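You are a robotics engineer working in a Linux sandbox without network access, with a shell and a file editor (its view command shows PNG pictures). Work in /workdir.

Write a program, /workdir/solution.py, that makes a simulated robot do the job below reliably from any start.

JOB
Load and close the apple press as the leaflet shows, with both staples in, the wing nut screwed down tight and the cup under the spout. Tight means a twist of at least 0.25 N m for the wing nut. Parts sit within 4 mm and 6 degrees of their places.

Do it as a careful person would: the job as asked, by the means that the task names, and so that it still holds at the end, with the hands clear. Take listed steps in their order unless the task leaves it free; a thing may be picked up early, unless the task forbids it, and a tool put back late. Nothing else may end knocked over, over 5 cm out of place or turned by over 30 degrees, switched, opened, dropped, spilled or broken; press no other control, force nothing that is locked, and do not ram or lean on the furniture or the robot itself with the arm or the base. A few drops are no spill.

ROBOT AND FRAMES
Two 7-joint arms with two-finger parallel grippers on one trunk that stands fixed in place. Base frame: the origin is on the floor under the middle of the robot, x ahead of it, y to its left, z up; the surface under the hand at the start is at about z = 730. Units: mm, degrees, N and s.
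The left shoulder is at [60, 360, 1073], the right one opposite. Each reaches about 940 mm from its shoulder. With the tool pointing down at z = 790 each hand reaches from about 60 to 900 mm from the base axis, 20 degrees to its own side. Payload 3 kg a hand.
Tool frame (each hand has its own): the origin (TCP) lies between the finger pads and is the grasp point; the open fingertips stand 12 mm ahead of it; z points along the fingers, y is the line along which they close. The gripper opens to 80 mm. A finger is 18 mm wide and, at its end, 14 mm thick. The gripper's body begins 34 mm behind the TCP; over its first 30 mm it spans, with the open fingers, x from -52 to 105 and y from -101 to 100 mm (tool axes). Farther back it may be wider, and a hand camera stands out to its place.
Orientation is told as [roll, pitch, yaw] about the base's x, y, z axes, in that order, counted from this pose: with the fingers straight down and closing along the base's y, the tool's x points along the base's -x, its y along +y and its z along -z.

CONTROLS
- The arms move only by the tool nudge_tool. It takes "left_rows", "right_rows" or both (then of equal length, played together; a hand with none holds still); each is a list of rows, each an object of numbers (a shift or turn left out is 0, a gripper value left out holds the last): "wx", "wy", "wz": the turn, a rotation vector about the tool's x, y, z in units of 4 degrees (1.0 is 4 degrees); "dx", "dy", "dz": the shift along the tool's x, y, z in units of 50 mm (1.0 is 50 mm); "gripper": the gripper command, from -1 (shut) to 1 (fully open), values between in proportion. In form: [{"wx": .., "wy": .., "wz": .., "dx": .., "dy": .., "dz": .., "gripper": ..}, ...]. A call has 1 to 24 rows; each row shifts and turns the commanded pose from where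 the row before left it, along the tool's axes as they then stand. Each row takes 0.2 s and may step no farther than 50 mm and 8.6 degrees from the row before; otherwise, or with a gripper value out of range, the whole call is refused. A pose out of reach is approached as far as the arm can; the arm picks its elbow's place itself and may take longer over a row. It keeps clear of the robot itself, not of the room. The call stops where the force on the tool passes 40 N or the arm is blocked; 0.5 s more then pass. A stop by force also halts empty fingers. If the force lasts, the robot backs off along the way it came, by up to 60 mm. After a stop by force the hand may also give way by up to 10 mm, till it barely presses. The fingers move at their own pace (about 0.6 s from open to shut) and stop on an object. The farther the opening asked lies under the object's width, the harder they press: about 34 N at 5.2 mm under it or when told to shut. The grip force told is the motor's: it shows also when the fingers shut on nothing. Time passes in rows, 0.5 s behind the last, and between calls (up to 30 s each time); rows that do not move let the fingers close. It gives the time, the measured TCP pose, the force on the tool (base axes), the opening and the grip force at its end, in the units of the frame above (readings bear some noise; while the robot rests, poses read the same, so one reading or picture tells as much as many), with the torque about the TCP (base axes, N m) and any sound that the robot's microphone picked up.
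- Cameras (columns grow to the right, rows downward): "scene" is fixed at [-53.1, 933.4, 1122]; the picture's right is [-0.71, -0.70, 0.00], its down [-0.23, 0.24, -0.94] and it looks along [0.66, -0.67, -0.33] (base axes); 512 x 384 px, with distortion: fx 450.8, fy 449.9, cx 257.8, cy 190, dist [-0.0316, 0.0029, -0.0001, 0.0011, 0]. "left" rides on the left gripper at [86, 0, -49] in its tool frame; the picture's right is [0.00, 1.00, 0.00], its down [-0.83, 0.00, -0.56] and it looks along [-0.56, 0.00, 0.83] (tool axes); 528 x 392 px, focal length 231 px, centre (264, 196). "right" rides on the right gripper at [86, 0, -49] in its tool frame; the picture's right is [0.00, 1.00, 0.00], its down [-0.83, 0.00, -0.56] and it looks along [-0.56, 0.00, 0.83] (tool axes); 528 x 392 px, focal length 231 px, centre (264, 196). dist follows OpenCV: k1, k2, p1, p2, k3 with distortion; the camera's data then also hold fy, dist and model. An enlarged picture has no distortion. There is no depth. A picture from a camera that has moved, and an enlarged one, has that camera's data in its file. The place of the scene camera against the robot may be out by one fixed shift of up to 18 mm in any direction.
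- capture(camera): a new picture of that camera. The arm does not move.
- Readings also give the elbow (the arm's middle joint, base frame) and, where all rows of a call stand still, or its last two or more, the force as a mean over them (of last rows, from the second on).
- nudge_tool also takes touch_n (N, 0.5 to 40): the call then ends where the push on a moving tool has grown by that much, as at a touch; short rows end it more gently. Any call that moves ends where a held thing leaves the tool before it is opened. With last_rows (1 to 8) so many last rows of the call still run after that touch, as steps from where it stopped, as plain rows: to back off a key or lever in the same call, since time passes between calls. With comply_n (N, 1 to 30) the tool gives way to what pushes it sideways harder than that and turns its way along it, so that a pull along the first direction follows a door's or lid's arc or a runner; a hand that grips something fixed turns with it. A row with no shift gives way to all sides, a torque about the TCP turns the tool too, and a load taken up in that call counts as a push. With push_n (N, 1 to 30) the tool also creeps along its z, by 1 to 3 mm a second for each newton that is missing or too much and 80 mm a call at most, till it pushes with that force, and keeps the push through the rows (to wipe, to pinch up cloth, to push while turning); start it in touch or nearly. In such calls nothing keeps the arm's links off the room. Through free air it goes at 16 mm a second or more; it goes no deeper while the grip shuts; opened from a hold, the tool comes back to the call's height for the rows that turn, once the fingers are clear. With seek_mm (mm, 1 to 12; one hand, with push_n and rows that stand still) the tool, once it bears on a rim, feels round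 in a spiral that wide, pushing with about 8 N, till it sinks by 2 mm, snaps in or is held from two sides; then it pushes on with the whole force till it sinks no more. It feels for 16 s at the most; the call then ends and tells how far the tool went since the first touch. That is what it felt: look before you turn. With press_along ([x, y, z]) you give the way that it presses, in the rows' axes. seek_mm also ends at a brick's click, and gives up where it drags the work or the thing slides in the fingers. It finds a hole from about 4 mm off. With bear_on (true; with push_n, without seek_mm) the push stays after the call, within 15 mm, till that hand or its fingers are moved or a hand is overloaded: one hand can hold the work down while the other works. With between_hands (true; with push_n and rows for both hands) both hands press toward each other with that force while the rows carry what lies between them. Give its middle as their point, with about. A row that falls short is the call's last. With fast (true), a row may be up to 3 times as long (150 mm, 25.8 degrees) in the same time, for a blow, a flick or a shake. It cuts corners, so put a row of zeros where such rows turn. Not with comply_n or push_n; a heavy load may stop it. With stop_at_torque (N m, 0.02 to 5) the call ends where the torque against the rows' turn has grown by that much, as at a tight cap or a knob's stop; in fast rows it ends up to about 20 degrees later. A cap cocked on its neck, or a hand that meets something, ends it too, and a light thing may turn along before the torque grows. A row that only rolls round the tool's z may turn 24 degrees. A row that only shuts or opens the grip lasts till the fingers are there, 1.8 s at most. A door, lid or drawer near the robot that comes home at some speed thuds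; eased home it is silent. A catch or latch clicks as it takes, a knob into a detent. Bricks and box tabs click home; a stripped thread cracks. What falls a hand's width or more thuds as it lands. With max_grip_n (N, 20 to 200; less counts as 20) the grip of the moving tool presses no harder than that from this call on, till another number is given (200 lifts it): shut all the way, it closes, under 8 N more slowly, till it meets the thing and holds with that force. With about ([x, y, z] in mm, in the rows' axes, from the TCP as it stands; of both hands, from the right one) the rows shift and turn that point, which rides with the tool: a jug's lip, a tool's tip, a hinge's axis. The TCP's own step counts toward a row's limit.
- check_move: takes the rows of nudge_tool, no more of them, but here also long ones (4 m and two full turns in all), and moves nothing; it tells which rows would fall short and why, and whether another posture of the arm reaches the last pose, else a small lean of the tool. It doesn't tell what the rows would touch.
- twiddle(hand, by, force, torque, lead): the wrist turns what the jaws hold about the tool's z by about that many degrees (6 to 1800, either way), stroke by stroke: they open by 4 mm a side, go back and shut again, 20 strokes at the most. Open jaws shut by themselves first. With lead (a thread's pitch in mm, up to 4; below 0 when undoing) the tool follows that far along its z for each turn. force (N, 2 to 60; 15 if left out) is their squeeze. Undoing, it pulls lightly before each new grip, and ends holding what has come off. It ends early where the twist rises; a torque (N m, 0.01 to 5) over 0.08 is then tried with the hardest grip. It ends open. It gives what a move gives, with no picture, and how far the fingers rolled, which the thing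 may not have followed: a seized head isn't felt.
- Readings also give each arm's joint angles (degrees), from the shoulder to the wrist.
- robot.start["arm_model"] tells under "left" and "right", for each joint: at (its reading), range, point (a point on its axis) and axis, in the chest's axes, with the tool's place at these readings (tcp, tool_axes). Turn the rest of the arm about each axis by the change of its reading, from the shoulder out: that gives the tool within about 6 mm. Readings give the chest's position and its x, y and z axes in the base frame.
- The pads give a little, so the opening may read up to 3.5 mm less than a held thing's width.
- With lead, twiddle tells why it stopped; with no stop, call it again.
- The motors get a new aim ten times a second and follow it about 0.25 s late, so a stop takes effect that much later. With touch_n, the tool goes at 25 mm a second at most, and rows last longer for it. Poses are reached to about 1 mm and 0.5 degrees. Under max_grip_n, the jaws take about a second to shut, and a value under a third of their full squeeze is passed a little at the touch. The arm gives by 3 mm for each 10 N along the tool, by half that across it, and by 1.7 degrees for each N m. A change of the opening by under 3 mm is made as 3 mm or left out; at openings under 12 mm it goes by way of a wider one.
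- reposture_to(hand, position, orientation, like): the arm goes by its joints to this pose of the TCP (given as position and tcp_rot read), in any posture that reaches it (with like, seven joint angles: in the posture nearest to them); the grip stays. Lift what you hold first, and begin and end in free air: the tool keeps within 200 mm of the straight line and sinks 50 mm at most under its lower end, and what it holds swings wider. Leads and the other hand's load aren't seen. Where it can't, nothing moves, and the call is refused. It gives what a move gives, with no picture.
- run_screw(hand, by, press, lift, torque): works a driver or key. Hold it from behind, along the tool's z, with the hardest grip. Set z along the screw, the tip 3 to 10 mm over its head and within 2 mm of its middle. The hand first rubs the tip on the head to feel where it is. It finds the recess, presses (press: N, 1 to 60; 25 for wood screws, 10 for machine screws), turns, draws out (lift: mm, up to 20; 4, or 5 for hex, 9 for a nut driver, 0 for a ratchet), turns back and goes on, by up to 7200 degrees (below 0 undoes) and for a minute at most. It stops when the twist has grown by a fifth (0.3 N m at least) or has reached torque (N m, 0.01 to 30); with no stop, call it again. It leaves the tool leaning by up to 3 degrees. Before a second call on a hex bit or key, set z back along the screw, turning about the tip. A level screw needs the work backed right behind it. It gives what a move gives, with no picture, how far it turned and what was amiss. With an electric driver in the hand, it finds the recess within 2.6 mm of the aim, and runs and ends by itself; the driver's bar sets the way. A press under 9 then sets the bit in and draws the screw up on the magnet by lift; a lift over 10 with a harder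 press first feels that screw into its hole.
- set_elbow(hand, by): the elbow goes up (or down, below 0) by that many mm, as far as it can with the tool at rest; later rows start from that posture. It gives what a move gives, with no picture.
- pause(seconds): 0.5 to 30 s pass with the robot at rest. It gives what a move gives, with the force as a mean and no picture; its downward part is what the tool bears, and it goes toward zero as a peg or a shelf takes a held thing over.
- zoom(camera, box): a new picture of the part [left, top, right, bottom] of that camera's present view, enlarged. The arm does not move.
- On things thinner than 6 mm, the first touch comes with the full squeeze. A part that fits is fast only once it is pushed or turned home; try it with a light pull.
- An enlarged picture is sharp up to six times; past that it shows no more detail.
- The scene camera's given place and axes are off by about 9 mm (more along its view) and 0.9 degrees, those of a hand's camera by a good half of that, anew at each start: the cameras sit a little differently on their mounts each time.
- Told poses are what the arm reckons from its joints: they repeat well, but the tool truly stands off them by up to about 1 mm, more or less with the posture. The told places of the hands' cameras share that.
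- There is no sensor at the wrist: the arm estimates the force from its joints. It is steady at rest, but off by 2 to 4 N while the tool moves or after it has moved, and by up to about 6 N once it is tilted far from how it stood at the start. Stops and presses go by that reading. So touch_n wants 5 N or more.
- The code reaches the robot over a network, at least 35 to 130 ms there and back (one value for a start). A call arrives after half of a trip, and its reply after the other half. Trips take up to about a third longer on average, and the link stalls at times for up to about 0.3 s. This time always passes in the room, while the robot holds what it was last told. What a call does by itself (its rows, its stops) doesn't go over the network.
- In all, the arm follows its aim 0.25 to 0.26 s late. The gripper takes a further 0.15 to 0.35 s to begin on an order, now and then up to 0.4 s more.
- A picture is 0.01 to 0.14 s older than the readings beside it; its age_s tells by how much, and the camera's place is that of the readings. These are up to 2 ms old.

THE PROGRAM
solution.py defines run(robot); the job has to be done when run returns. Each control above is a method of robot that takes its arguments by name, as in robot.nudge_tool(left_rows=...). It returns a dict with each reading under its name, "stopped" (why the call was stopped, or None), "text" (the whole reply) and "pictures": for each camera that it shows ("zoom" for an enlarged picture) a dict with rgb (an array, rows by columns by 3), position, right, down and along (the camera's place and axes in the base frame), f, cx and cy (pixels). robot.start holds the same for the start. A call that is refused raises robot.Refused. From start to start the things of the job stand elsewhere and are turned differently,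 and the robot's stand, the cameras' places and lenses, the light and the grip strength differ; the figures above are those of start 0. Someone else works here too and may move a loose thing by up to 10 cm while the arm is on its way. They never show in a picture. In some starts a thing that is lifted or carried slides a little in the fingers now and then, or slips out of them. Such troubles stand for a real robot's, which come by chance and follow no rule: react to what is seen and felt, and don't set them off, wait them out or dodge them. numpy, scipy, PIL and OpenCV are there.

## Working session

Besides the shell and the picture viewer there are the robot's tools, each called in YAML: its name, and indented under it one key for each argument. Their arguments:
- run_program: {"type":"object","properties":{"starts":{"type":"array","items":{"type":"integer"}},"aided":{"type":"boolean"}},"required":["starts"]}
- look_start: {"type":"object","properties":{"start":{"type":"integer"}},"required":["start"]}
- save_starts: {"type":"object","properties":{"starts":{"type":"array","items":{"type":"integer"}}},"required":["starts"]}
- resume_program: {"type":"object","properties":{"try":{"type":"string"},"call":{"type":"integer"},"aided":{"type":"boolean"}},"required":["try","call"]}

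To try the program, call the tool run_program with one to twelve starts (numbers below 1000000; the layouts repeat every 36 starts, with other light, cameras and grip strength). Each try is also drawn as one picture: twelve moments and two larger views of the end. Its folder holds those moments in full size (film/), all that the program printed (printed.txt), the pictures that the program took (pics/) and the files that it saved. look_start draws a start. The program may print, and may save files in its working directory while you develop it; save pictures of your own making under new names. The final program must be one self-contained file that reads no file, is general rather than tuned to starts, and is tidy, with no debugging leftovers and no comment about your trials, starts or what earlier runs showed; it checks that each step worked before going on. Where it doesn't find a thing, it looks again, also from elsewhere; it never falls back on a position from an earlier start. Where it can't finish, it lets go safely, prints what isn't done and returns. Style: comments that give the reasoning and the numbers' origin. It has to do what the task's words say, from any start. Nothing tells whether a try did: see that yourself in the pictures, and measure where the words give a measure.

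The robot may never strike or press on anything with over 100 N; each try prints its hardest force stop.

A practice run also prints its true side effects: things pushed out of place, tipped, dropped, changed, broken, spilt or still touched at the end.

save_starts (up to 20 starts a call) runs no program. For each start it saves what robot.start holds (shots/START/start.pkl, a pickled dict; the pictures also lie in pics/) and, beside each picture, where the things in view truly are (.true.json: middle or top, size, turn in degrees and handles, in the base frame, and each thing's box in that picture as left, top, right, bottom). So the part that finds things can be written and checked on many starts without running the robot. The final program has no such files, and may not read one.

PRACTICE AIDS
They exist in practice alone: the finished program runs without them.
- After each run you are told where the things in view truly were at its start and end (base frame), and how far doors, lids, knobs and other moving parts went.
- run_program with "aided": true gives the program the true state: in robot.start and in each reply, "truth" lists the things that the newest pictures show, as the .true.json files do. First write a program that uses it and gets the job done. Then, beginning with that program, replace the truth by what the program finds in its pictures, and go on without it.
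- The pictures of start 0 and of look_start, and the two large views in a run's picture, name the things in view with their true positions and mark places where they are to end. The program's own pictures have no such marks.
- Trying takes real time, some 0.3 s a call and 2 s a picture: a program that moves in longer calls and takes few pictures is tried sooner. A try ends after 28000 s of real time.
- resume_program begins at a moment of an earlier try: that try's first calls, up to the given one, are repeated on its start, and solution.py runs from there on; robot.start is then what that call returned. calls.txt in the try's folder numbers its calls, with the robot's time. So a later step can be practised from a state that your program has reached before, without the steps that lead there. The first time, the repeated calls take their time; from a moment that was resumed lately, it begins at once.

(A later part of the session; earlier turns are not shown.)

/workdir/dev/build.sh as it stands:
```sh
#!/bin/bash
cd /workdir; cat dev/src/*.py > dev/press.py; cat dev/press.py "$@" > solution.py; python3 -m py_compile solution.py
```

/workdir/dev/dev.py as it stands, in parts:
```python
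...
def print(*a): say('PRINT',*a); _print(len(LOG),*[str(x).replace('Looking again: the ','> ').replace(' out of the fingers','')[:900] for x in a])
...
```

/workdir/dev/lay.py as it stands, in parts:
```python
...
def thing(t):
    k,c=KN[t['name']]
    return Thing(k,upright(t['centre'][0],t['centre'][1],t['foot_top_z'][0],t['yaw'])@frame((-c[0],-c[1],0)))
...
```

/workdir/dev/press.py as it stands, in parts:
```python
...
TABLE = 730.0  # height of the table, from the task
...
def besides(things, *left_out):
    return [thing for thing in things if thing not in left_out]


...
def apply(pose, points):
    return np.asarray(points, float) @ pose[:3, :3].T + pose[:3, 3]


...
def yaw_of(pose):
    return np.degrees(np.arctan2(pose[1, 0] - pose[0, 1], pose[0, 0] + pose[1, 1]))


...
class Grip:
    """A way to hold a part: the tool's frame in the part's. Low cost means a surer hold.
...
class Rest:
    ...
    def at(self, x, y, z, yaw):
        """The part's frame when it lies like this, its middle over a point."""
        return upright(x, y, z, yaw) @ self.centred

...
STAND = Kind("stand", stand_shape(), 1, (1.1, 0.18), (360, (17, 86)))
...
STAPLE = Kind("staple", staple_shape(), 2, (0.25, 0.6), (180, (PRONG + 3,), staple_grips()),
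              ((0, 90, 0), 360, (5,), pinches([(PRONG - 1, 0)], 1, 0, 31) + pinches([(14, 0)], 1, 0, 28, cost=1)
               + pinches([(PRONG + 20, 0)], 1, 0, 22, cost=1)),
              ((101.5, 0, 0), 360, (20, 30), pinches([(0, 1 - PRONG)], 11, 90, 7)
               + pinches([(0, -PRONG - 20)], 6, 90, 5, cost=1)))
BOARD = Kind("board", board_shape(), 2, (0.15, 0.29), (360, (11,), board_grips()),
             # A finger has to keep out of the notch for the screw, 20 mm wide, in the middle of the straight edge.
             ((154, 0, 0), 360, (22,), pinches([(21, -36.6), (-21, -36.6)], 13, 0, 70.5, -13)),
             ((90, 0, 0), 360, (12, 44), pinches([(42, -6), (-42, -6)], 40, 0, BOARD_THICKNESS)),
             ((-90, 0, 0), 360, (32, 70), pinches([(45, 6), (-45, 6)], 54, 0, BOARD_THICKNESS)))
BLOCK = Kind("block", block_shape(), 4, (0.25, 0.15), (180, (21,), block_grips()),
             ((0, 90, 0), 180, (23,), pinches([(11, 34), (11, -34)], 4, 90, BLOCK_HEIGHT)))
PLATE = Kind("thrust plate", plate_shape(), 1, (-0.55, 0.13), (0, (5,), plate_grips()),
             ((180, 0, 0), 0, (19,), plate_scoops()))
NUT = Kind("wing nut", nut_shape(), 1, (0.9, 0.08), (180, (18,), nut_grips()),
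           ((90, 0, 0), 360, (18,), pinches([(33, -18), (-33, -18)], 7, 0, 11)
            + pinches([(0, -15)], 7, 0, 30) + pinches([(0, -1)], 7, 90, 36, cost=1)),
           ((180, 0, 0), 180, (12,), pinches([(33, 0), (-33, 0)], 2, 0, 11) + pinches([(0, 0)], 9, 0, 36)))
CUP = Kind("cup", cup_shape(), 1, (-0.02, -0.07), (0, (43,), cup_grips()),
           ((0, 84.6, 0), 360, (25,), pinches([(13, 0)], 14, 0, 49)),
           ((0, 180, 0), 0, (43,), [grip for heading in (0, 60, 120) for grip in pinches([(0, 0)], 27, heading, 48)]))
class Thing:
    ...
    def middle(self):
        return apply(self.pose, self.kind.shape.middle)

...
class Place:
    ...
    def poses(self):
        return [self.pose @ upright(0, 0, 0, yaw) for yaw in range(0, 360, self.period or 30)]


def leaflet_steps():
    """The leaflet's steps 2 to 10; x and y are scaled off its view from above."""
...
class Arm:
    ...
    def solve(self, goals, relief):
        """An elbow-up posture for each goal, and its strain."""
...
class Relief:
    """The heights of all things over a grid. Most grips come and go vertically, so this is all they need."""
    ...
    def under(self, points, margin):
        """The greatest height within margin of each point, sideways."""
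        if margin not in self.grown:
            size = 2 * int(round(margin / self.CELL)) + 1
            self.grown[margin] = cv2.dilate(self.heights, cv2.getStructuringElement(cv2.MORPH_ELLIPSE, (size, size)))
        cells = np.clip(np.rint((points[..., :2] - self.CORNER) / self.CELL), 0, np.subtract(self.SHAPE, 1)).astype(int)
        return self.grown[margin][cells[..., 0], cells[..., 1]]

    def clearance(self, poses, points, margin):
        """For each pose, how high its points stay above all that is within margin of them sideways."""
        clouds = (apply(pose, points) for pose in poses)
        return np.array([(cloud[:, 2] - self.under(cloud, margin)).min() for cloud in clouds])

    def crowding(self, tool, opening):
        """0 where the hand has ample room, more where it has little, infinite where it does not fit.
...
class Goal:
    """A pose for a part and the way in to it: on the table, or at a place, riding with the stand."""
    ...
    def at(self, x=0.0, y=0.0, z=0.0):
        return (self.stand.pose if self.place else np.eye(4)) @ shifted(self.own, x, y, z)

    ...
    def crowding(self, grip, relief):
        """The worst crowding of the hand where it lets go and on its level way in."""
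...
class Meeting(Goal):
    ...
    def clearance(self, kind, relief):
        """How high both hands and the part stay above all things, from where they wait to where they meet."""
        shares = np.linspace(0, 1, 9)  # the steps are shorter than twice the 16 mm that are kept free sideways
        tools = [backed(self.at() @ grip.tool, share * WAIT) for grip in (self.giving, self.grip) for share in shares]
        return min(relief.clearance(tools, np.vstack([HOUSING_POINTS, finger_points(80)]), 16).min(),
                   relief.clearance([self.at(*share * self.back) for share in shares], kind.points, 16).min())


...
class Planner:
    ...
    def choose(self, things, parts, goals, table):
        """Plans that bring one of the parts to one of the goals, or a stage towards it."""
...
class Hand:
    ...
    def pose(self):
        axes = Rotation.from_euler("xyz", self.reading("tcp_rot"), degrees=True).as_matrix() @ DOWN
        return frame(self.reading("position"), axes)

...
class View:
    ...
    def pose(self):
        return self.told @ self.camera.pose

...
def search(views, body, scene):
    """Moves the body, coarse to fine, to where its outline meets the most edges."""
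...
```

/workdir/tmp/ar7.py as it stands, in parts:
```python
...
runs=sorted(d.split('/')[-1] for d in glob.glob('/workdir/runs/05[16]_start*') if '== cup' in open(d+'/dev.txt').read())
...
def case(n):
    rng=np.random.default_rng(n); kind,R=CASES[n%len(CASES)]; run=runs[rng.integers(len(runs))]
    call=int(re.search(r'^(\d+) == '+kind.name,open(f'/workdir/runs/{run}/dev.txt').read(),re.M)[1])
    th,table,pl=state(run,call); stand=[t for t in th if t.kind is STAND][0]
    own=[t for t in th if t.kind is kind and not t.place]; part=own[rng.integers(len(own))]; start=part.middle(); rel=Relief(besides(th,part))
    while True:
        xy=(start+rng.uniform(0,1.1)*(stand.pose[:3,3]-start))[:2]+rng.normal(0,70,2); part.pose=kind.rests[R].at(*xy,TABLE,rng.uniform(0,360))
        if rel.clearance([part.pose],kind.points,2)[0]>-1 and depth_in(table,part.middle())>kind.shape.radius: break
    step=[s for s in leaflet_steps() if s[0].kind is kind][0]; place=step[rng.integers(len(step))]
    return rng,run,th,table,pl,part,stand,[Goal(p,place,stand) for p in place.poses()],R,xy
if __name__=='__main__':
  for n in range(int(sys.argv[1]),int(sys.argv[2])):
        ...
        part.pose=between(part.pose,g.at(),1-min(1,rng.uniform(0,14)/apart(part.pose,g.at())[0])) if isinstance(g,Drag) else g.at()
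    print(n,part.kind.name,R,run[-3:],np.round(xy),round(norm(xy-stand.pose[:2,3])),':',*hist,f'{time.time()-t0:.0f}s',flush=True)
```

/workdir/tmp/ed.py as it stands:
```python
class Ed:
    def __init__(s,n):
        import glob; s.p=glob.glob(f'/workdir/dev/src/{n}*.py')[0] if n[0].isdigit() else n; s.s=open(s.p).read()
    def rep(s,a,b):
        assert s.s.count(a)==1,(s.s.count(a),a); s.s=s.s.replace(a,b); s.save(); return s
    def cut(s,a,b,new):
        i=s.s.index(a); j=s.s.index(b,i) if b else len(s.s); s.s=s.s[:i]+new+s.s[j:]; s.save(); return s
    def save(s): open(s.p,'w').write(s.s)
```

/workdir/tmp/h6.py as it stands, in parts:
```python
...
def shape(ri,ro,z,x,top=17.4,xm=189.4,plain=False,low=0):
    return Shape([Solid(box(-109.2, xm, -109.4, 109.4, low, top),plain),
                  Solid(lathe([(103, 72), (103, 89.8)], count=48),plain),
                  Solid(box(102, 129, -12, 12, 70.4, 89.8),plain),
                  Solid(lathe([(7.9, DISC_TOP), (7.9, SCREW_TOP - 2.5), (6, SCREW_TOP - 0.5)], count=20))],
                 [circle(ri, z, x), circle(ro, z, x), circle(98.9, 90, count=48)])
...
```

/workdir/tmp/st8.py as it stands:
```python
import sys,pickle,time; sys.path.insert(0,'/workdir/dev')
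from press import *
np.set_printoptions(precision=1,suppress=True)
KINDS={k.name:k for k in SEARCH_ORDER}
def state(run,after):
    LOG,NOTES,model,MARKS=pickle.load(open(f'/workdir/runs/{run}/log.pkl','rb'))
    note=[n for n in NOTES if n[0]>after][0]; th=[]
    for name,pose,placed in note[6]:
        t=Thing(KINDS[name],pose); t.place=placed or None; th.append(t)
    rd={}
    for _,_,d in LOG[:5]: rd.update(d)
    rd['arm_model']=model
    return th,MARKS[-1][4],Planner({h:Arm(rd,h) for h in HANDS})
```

```bash
cd /workdir/tmp && export OMP_NUM_THREADS=1 OPENBLAS_NUM_THREADS=1 && cat > nr.py <<'EOF'
# small parts that have come to lie beside the press's base: is there a way on?
from ar7 import *
C=[(STAPLE,1),(STAPLE,1),(STAPLE,2),(BLOCK,0),(BLOCK,1),(NUT,0),(NUT,1),(PLATE,0),(CUP,1),(BOARD,0)]
def near(n):
    rng=np.random.default_rng(n); kind,R=C[n%len(C)]; run=runs[rng.integers(len(runs))]
    call=int(re.search(r'^(\d+) == '+kind.name,open(f'/workdir/runs/{run}/dev.txt').read(),re.M)[1])
    th,table,pl=state(run,call); stand=[t for t in th if t.kind is STAND][0]
    own=[t for t in th if t.kind is kind and not t.place]; part=own[rng.integers(len(own))]; rel=Relief(besides(th,part))
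    while True:
        a=rng.uniform(0,2*np.pi); yaw=rng.uniform(0,360); gap=rng.uniform(0,15)
        for r in range(100,300,2):
            xy=stand.pose[:2,3]+r*np.array([np.cos(a),np.sin(a)]); part.pose=kind.rests[R].at(*xy,TABLE,yaw)
            if Relief([stand]).clearance([part.pose],kind.points,0)[0]>-1 if False else rel.clearance([part.pose],kind.points,0)[0]>-1: break
        xy=xy+gap*np.array([np.cos(a),np.sin(a)]); part.pose=kind.rests[R].at(*xy,TABLE,yaw)
        if r<200 and rel.clearance([part.pose],kind.points,0)[0]>-1: break
    step=[s for s in leaflet_steps() if s[0].kind is kind][0]; place=step[rng.integers(len(step))]
    return rng,run,th,table,pl,part,stand,[Goal(p,place,stand) for p in place.poses()],R,xy
if __name__=='__main__':
  for n in (range(int(sys.argv[1]),int(sys.argv[2])) if sys.argv[1]!='-' else map(int,sys.argv[2:])):
    rng,run,th,table,pl,part,stand,goals,R,xy=near(n); t0=time.time(); loc=apply(inv(stand.pose),part.middle())
    plans=pl.choose(th,[part],goals,table); p=plans and min(plans,key=lambda p:p.cost)
    print(n,part.kind.name.replace(' ','_'),R,run[-3:],np.round(xy),np.round(loc[:2]),':',f'{"Place" if p.goal.place else type(p.goal).__name__[:4]}{p.cost:.0f} lean{p.grip.lean}' if p else 'NONE',f'{time.time()-t0:.0f}s',flush=True)
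EOF
(timeout 420 python nr.py 0 80 > n14a.txt 2>&1 &) ; timeout 420 python nr.py 80 160 > n14b.txt 2>&1; sleep 5; cat n14?.txt | wc -l; cat n14?.txt | sed 's/.*: //' | cut -c1-4 | sort | uniq -c; grep -h "NONE\|Error" n14?.txt
```

```text
160
     46 Drag
     44 Goal
     22 Meet
      8 NONE
     40 Plac
0 staple 1 319 [549. 332.] [-11. 130.] : NONE 10s
8 cup 1 317 [787. 113.] [ 12. 153.] : NONE 6s
40 staple 1 315 [539.  49.] [-134.   60.] : NONE 3s
59 board 0 318 [260. 255.] [-149.  100.] : NONE 2s
70 staple 1 316 [732. 285.] [-10. 133.] : NONE 7s
105 wing_nut 0 303 [812.  95.] [-175.   33.] : NONE 4s
118 cup 1 307 [784. 190.] [-136.   94.] : NONE 4s
126 wing_nut 1 303 [826.  31.] [-180.   98.] : NONE 4s
```

```bash
cd /workdir/tmp && export OMP_NUM_THREADS=1 OPENBLAS_NUM_THREADS=1 && python - <<'EOF'
from ed import Ed
e=Ed('30')
e.rep('''        length = max((thing.pose[:3, :3] * np.ptp(shape.corners, axis=0)).T * [1, 1, 0], key=norm)
''','''        _, width, length = sorted((thing.pose[:3, :3] * np.ptp(shape.corners, axis=0)).T * [1, 1, 0], key=norm)
''')
e.rep('''        for spot in middle + np.outer([0, 0.15, -0.15, 0.3, -0.3], length):
''','''        for spot in middle + np.vstack([np.outer([0, 0.15, -0.15, 0.3, -0.3], length), 0.3 * width, -0.3 * width]):
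''')
e=Ed('20')
e.rep('''    for heading, lean in itertools.product(range(0, 360, 30), (0, -20, 20, -40, 40)):
        yield Grip(*spot + [0, 0, 3]''','''    for heading, lean in itertools.product(range(0, 360, 30), (0, -24, 20, -40, 40)):
        yield Grip(*spot + [0, 0, 3]''')
EOF
cd .. && ./dev/build.sh && cd tmp && cat > s365.py <<'EOF'
from ar7 import *
th,table,pl=state('067_start365',330); stand=[t for t in th if t.kind is STAND][0]
part=[t for t in th if t.kind is STAPLE and not t.place][0]
step=[s for s in leaflet_steps() if s[0].kind is STAPLE][0]
print(apply(inv(stand.pose),part.middle()), (inv(stand.pose)@part.pose)[:3,:3])
t0=time.time(); plans=pl.choose(th,[part],[Goal(p,pc,stand) for pc in step[1:] for p in pc.poses()],table)
print(len(plans),time.time()-t0)
for p in sorted(plans,key=lambda p:p.cost)[:5]: print(type(p.goal).__name__,round(p.cost,1),p.hand,p.grip.lean,apply(inv(stand.pose),(part.pose@p.grip.tool)[:3,3]),apply(inv(stand.pose),apply(p.goal.at(),STAPLE.shape.middle)))
EOF
python s365.py & python nr.py - 0 8 40 59 70 105 118 126; wait
```

```text
[-128.1    0.1    3.5] [[ 0.  1.  0.]
 [-0.  0. -1.]
 [-1.  0.  0.]]
0 7.425017833709717
0 staple 1 319 [549. 332.] [-11. 130.] : Drag11 lean-24 10s
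8 cup 1 317 [787. 113.] [ 12. 153.] : NONE 6s
40 staple 1 315 [539.  49.] [-134.   60.] : NONE 3s
59 board 0 318 [260. 255.] [-149.  100.] : NONE 2s
70 staple 1 316 [732. 285.] [-10. 133.] : Drag14 lean-24 8s
105 wing_nut 0 303 [812.  95.] [-175.   33.] : NONE 4s
118 cup 1 307 [784. 190.] [-136.   94.] : NONE 4s
126 wing_nut 1 303 [826.  31.] [-180.   98.] : NONE 5s
```

```bash
cd /workdir/tmp && export OMP_NUM_THREADS=1 OPENBLAS_NUM_THREADS=1 && cat > s365b.py <<'EOF'
from ar7 import *
th,table,pl=state('067_start365',330); stand=[t for t in th if t.kind is STAND][0]
part=[t for t in th if t.kind is STAPLE and not t.place][0]; rel=Relief(th); own=Relief([part])
for lx,ly in ((-128,0),(-137,0),(-137,-18),(-137,18),(-141,0),(-143,3)):
    spot=apply(stand.pose,[lx,ly,0.]); spot[2]=own.under(spot,10); out=[]
    for h in range(0,360,15):
        for lean in (0,-12,-24,20,40,45):
            g=Grip(*spot+[0,0,3],h,lean,0,0); c=rel.crowding(g.tool,0)
            if np.isfinite(c): out.append((h,lean,c,[round(float(a.solve([g.tool],rel)[1][0]),1) for a in pl.arms.values()]))
    print(lx,ly,round(spot[2]-TABLE,1),out)
print(yaw_of(stand.pose))
EOF
python s365b.py
```

```text
-128 0 7.0 []
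-137 0 7.0 []
-137 -18 5.4 [(60, 40, 1.4, [0.2, inf]), (60, 45, 1.4, [0.1, inf]), (285, -24, 1.4, [1.3, inf])]
-137 18 5.9 []
-141 0 7.0 [(240, -24, 1.4, [1.1, inf]), (255, -24, 1.4, [1.0, inf]), (270, -24, 1.4, [1.0, inf]), (285, -24, 1.4, [1.1, inf])]
-143 3 7.0 [(240, -24, 1.4, [1.1, inf]), (255, -24, 1.4, [1.0, inf]), (270, -24, 0.4, [0.9, inf]), (285, -24, 1.4, [1.0, inf]), (300, -24, 1.4, [1.2, inf])]
-86.46539627289312
```

```bash
cd /workdir/tmp && export OMP_NUM_THREADS=1 OPENBLAS_NUM_THREADS=1 && python - <<'EOF'
from ed import Ed
e=Ed('30')
e.rep('''        for spot in middle + np.vstack([np.outer([0, 0.15, -0.15, 0.3, -0.3], length), 0.3 * width, -0.3 * width]):
''','''        # Close beside the press, the hand only gets at a thing's outer edge.
        shares = [*itertools.product((0, 0.15, -0.15, 0.3, -0.3), [0]), *itertools.product((0, 0.3, -0.3), (0.4, -0.4))]
        for spot in middle + np.dot(shares, [length, width]):
''')
EOF
cd .. && ./dev/build.sh && awk 'length>120' solution.py; cd tmp; python s365.py & python nr.py - 0 8 40 59 70 105 118 126; wait; cd ..; cat dev/res.py dev/x3.py; sed -n 70,140p dev/dev.py
```

```text
[-128.1    0.1    3.5] [[ 0.  1.  0.]
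 [-0.  0. -1.]
 [-1.  0.  0.]]
86 8.409744262695312
Drag 11.1 left 40 [-139.8  -18.4   23.4] [-254.8  -80.1    3.5]
Drag 11.3 left 40 [-139.8  -18.4   23.4] [-216.6   46.6    3.5]
Drag 11.4 left 40 [-139.8  -18.4   23.4] [-197.7 -132.7    3.5]
Drag 11.4 left 40 [-139.8  -18.4   23.4] [-260.9   69.8    3.5]
Drag 11.5 left 40 [-139.8  -18.4   23.4] [-277.9   -5.9    3.5]
0 staple 1 319 [549. 332.] [-11. 130.] : Drag10 lean-24 10s
8 cup 1 317 [787. 113.] [ 12. 153.] : NONE 6s
40 staple 1 315 [539.  49.] [-134.   60.] : NONE 4s
59 board 0 318 [260. 255.] [-149.  100.] : NONE 3s
70 staple 1 316 [732. 285.] [-10. 133.] : Drag13 lean-24 9s
105 wing_nut 0 303 [812.  95.] [-175.   33.] : NONE 5s
118 cup 1 307 [784. 190.] [-136.   94.] : NONE 5s
126 wing_nut 1 303 [826.  31.] [-180.   98.] : NONE 6s

# resume with the job's state rebuilt from a logged try (DEV ONLY)
def rebuilt(robot,run,call,holder=None,kind=None):
    L,N,model,M=pickle.load(open(f'/workdir/runs/{run}/log.pkl','rb'))
    KINDS={k.name:k for k in SEARCH_ORDER}; rd={}
    for _,_,d in L[:call]: rd.update(d)
    rd.update(robot.start); rd['arm_model']=model; link=LogLink(robot); link.readings=rd
    JOB[0]=job=DevJob(link); job.table=[m for m in M if m[0]<=call][-1][4]
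    for n in N:
        c=job.hands[n[1]].camera; c.pose,c.tint=n[4],n[5]
        if n[0]<=call: last=n
    job.things=[Thing(KINDS[a],b) for a,b,c in last[6]]
    for t,(a,b,c) in zip(job.things,last[6]):
        if c: t.place=min((p for s in job.steps for p in s if p.kind is t.kind),key=lambda p:_Job.misfit(job,t,p))
    if holder:
        h=job.hands[holder]; assert last[1]==holder
        h.thing=min(job.loose(kind),key=lambda t:norm(t.middle()-last[2][:3,3])); h.held=inv(last[2])@h.thing.pose
        h.grip=min((g for _,g in kind.upright.choices),key=lambda g:sum(apart(g.tool,inv(h.held)))); h.check_hold()
    return job
_repo=Hand.reposture
def reposture(self,goal,joints):
    try: _repo(self,goal,joints); print('repo ok',f1(goal[:3,3],0),f1(joints,0),f1(self.joints,0))
    except Refusal: print('repo REFUSED from',f1(self.pose[:3,3],0),f1(self.joints,0),'to',f1(goal[:3,3],0),f1(joints,0)); raise
Hand.reposture=reposture
def run(robot):
    job=rebuilt(robot,*STATE); hand=job.hands[STATE[2]]
    try: TEST(job,hand)
    except Exception: print(traceback.format_exc()[-700:])
STATE=('047_start324',823,'right',BOARD)
def TEST(job,hand):
    for k in range(5):
        try: print(job.set_down(hand),f1(hand.aims[-1].middle(),0)); break
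        except Trouble as t: print(t,f1(hand.aims[-1].middle(),0))
    job.leave()
            except Trouble as t:
                if 'off its place' not in str(t): raise
            plan.thing.place,plan.thing.pose=go.place,self.stand.pose@own; self.blind=s[2]; print('SHIFTED',self.kind.name); return
        try: return super().transfer(plan)
        finally: self.kind=None
    def take(self,hand,thing,grip):
        super().take(hand,thing,grip); plan=self.plan
        drops=DROPS.get(plan.thing.kind.name)
        if drops and plan.grip.rest is plan.thing.kind.upright:
            d=drops.pop(0)
            if d:
                rng=np.random.default_rng(int(abs(hand.pose[0,3])*10)); height,share,tilt=d[:3]
                way=plan.path[2:-2]; k=int(share*(len(way)-1)); tool=shifted(way[k] if share else hand.pose,z=height)
                if share: hand.move(*way[:k+1],step=30.)
                hand.move(tool)
                for _ in range(30):
                    a=rng.uniform(0,6.28) if len(d)<4 else np.radians(yaw_of(hand.thing.pose)+d[3]+rng.normal(0,_)); t=frame(tool[:3,3],rot([tilt*np.cos(a),tilt*np.sin(a),0])@tool[:3,:3])
                    if not tilt or (self.relief(hand).clearance([t,between(tool,t,.5)],np.vstack([HOUSING_POINTS,hand.load()]),6).min()>8 and hand.reaches([t]) and np.isfinite(hand.arm.follow(hand.joints,[[between(tool,t,k/4) for k in range(5)]],self.relief(hand))[1]).all()): hand.move(t); break
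                thing=hand.thing; hand.let_go(35); hand.jaws(0); hand.play([{}]*3)
                raise Lost(thing,'was DROPPED')
    blind=0
    def strays(self,views,limit):
        if self.blind>0: self.blind-=len(views)==2; return {}
        return super().strays(views,limit)
    def pin(self,hand,goal,view,aside):
        r=super().pin(hand,goal,view,aside); say('     pin',r,[terr(b) for b in self.all_of(BASKET)])
        if not r: print('pin miss')
        return r
    def misfit(self,thing,place):
        r=super().misfit(thing,place)
        if r<4: say('     misfit',thing.kind.name,round(r,2))
        return r
    def stroke(self,hand):
        r=super().stroke(hand); say('     stroke',r,f1(apply(inv(self.stand.pose),hand.pose[:3,3])),'w',hand.width,'F',f1(hand.reading('wrist_force')),'T',hand.reading('wrist_torque')[2]); return r
    def survey(self):
        say('survey'); super().survey(); say('missing',[k.name for k in self.missing()])
    def look_around(self,trouble):
        say('look around',trouble.thing.kind.name,f1(trouble.thing.middle(),0)); super().look_around(trouble); say('missing',[k.name for k in self.missing()])
_run,_Job,_Link=run,Job,Link
def traced(action):
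    def wrapped(self):
        try: action(self)
        except Trouble: raise
        except Exception: print(traceback.format_exc()[-900:]); raise
    return wrapped
DevJob.work,DevJob.leave=traced(Job.work),traced(Job.leave)
def run(robot):
    global Job,Link
    JOB[0]=job=DevJob(LogLink(robot)); Job,Link=(lambda link:job),(lambda robot:None)
    try: _run(robot)
    finally:
        open('dev.txt','w').write('\n'.join(LINES)+'\n'); pickle.dump((LOG,NOTES,robot.start['arm_model'],MARKS),open('log.pkl','wb'))
```

```bash
cd /workdir && ls -la . dev dev/src && wc -l solution.py && awk 'length>120' solution.py | head && diff solution.py dev/solution_v14.py
```

```text
.:
total 192
drwxr-xr-x   9 agent agent   4096 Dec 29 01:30 .
drwxr-xr-x  22 root  root    4096 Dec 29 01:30 ..
drwxr-xr-x   2 agent agent   4096 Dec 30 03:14 __pycache__
drwxr-xr-x  19 agent agent   4096 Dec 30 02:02 dev
drwxr-xr-x   2 agent agent   4096 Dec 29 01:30 pics
drwxr-xr-x 247 agent agent  12288 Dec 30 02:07 runs
drwxr-xr-x  38 agent agent   4096 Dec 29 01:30 shots
-rw-r--r--   1 agent agent 135706 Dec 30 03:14 solution.py
drwxr-xr-x   3 agent agent   4096 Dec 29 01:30 start0
drwxr-xr-x   2 agent agent   4096 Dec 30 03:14 tmp

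dev:
total 1268
drwxr-xr-x 19 agent agent   4096 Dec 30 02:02 .
drwxr-xr-x  9 agent agent   4096 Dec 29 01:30 ..
drwxr-xr-x  2 agent agent   4096 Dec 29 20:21 __pycache__
-rw-r--r--  1 agent agent   1446 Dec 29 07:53 am.py
-rwxr-xr-x  1 agent agent    129 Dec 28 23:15 build.sh
-rw-r--r--  1 agent agent    186 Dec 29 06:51 cfg.py
-rw-r--r--  1 agent agent    121 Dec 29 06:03 cfg2.py
-rw-r--r--  1 agent agent    304 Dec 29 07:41 cfg3.py
-rw-r--r--  1 agent agent    101 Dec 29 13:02 cfg4.py
-rw-r--r--  1 agent agent   1500 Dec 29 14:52 cfg5.py
-rw-r--r--  1 agent agent    271 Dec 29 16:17 cfg6.py
-rw-r--r--  1 agent agent    850 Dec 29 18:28 cfg7.py
-rw-r--r--  1 agent agent   7993 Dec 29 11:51 dev.py
-rw-r--r--  1 agent agent   1344 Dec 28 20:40 e1.py
-rw-r--r--  1 agent agent   2513 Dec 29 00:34 exp.py
-rw-r--r--  1 agent agent   1593 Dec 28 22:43 exp_hand.py
-rw-r--r--  1 agent agent   4188 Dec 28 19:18 geo.py
-rw-r--r--  1 agent agent    885 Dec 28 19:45 lay.py
-rw-r--r--  1 agent agent   2629 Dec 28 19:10 lib0.py
-rw-r--r--  1 agent agent   3803 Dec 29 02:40 logs.py
-rw-r--r--  1 agent agent   5552 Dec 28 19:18 meas.py
-rw-r--r--  1 agent agent   8291 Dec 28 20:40 phys.py
-rw-r--r--  1 agent agent 135706 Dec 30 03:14 press.py
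-rw-r--r--  1 agent agent   1540 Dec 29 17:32 res.py
-rw-r--r--  1 agent agent   2312 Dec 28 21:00 shapefit.py
-rw-r--r--  1 agent agent 130155 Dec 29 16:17 solution_v10.py
-rw-r--r--  1 agent agent 131932 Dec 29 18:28 solution_v11.py
-rw-r--r--  1 agent agent 134125 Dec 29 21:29 solution_v12.py
-rw-r--r--  1 agent agent 135005 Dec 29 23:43 solution_v13.py
-rw-r--r--  1 agent agent 135508 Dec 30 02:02 solution_v14.py
-rw-r--r--  1 agent agent 127385 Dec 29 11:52 solution_v8.py
-rw-r--r--  1 agent agent 128586 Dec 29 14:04 solution_v9.py
drwxr-xr-x  2 agent agent   4096 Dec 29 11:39 src
drwxr-xr-x  2 agent agent   4096 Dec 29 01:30 src_v1
drwxr-xr-x  2 agent agent   4096 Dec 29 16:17 src_v10
drwxr-xr-x  2 agent agent   4096 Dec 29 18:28 src_v11
drwxr-xr-x  2 agent agent   4096 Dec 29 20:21 src_v11b
drwxr-xr-x  2 agent agent   4096 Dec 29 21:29 src_v12
drwxr-xr-x  2 agent agent   4096 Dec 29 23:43 src_v13
drwxr-xr-x  2 agent agent   4096 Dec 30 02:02 src_v14
drwxr-xr-x  2 agent agent   4096 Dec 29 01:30 src_v2
drwxr-xr-x  2 agent agent   4096 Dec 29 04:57 src_v3
drwxr-xr-x  2 agent agent   4096 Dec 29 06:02 src_v4
drwxr-xr-x  2 agent agent   4096 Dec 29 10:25 src_v5
drwxr-xr-x  2 agent agent   4096 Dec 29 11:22 src_v6
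drwxr-xr-x  2 agent agent   4096 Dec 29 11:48 src_v7
drwxr-xr-x  2 agent agent   4096 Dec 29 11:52 src_v8
drwxr-xr-x  2 agent agent   4096 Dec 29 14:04 src_v9
-rw-r--r--  1 agent agent    616 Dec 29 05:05 sv.py
-rw-r--r--  1 agent agent   1360 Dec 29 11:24 x.py
-rw-r--r--  1 agent agent   1600 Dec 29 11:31 x2.py
-rw-r--r--  1 agent agent    242 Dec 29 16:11 x3.py
-rw-r--r--  1 agent agent   1250 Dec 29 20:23 x4.py
-rw-r--r--  1 agent agent   2531 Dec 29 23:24 x5.py
-rw-r--r--  1 agent agent    903 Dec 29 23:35 x6.py
-rw-r--r--  1 agent agent    125 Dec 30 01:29 x7.py
-rw-r--r--  1 agent agent   1195 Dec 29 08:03 x_scoop.py

dev/src:
total 156
drwxr-xr-x  2 agent agent  4096 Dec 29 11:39 .
drwxr-xr-x 19 agent agent  4096 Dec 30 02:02 ..
-rw-r--r--  1 agent agent  8788 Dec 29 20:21 10_geometry.py
-rw-r--r--  1 agent agent 22636 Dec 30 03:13 20_parts.py
-rw-r--r--  1 agent agent 37691 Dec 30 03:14 30_planning.py
-rw-r--r--  1 agent agent  8158 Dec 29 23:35 40_hands.py
-rw-r--r--  1 agent agent 24856 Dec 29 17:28 50_vision.py
-rw-r--r--  1 agent agent 33577 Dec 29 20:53 60_job.py
2575 solution.py
478c478
<     for heading, lean in itertools.product(range(0, 360, 30), (0, -24, 20, -40, 40)):
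---
>     for heading, lean in itertools.product(range(0, 360, 30), (0, -20, 20, -40, 40)):
1156c1156
<         _, width, length = sorted((thing.pose[:3, :3] * np.ptp(shape.corners, axis=0)).T * [1, 1, 0], key=norm)
---
>         length = max((thing.pose[:3, :3] * np.ptp(shape.corners, axis=0)).T * [1, 1, 0], key=norm)
1170,1172c1170
<         # Close beside the press, the hand only gets at a thing's outer edge.
<         shares = [*itertools.product((0, 0.15, -0.15, 0.3, -0.3), [0]), *itertools.product((0, 0.3, -0.3), (0.4, -0.4))]
<         for spot in middle + np.dot(shares, [length, width]):
---
>         for spot in middle + np.outer([0, 0.15, -0.15, 0.3, -0.3], length):
```

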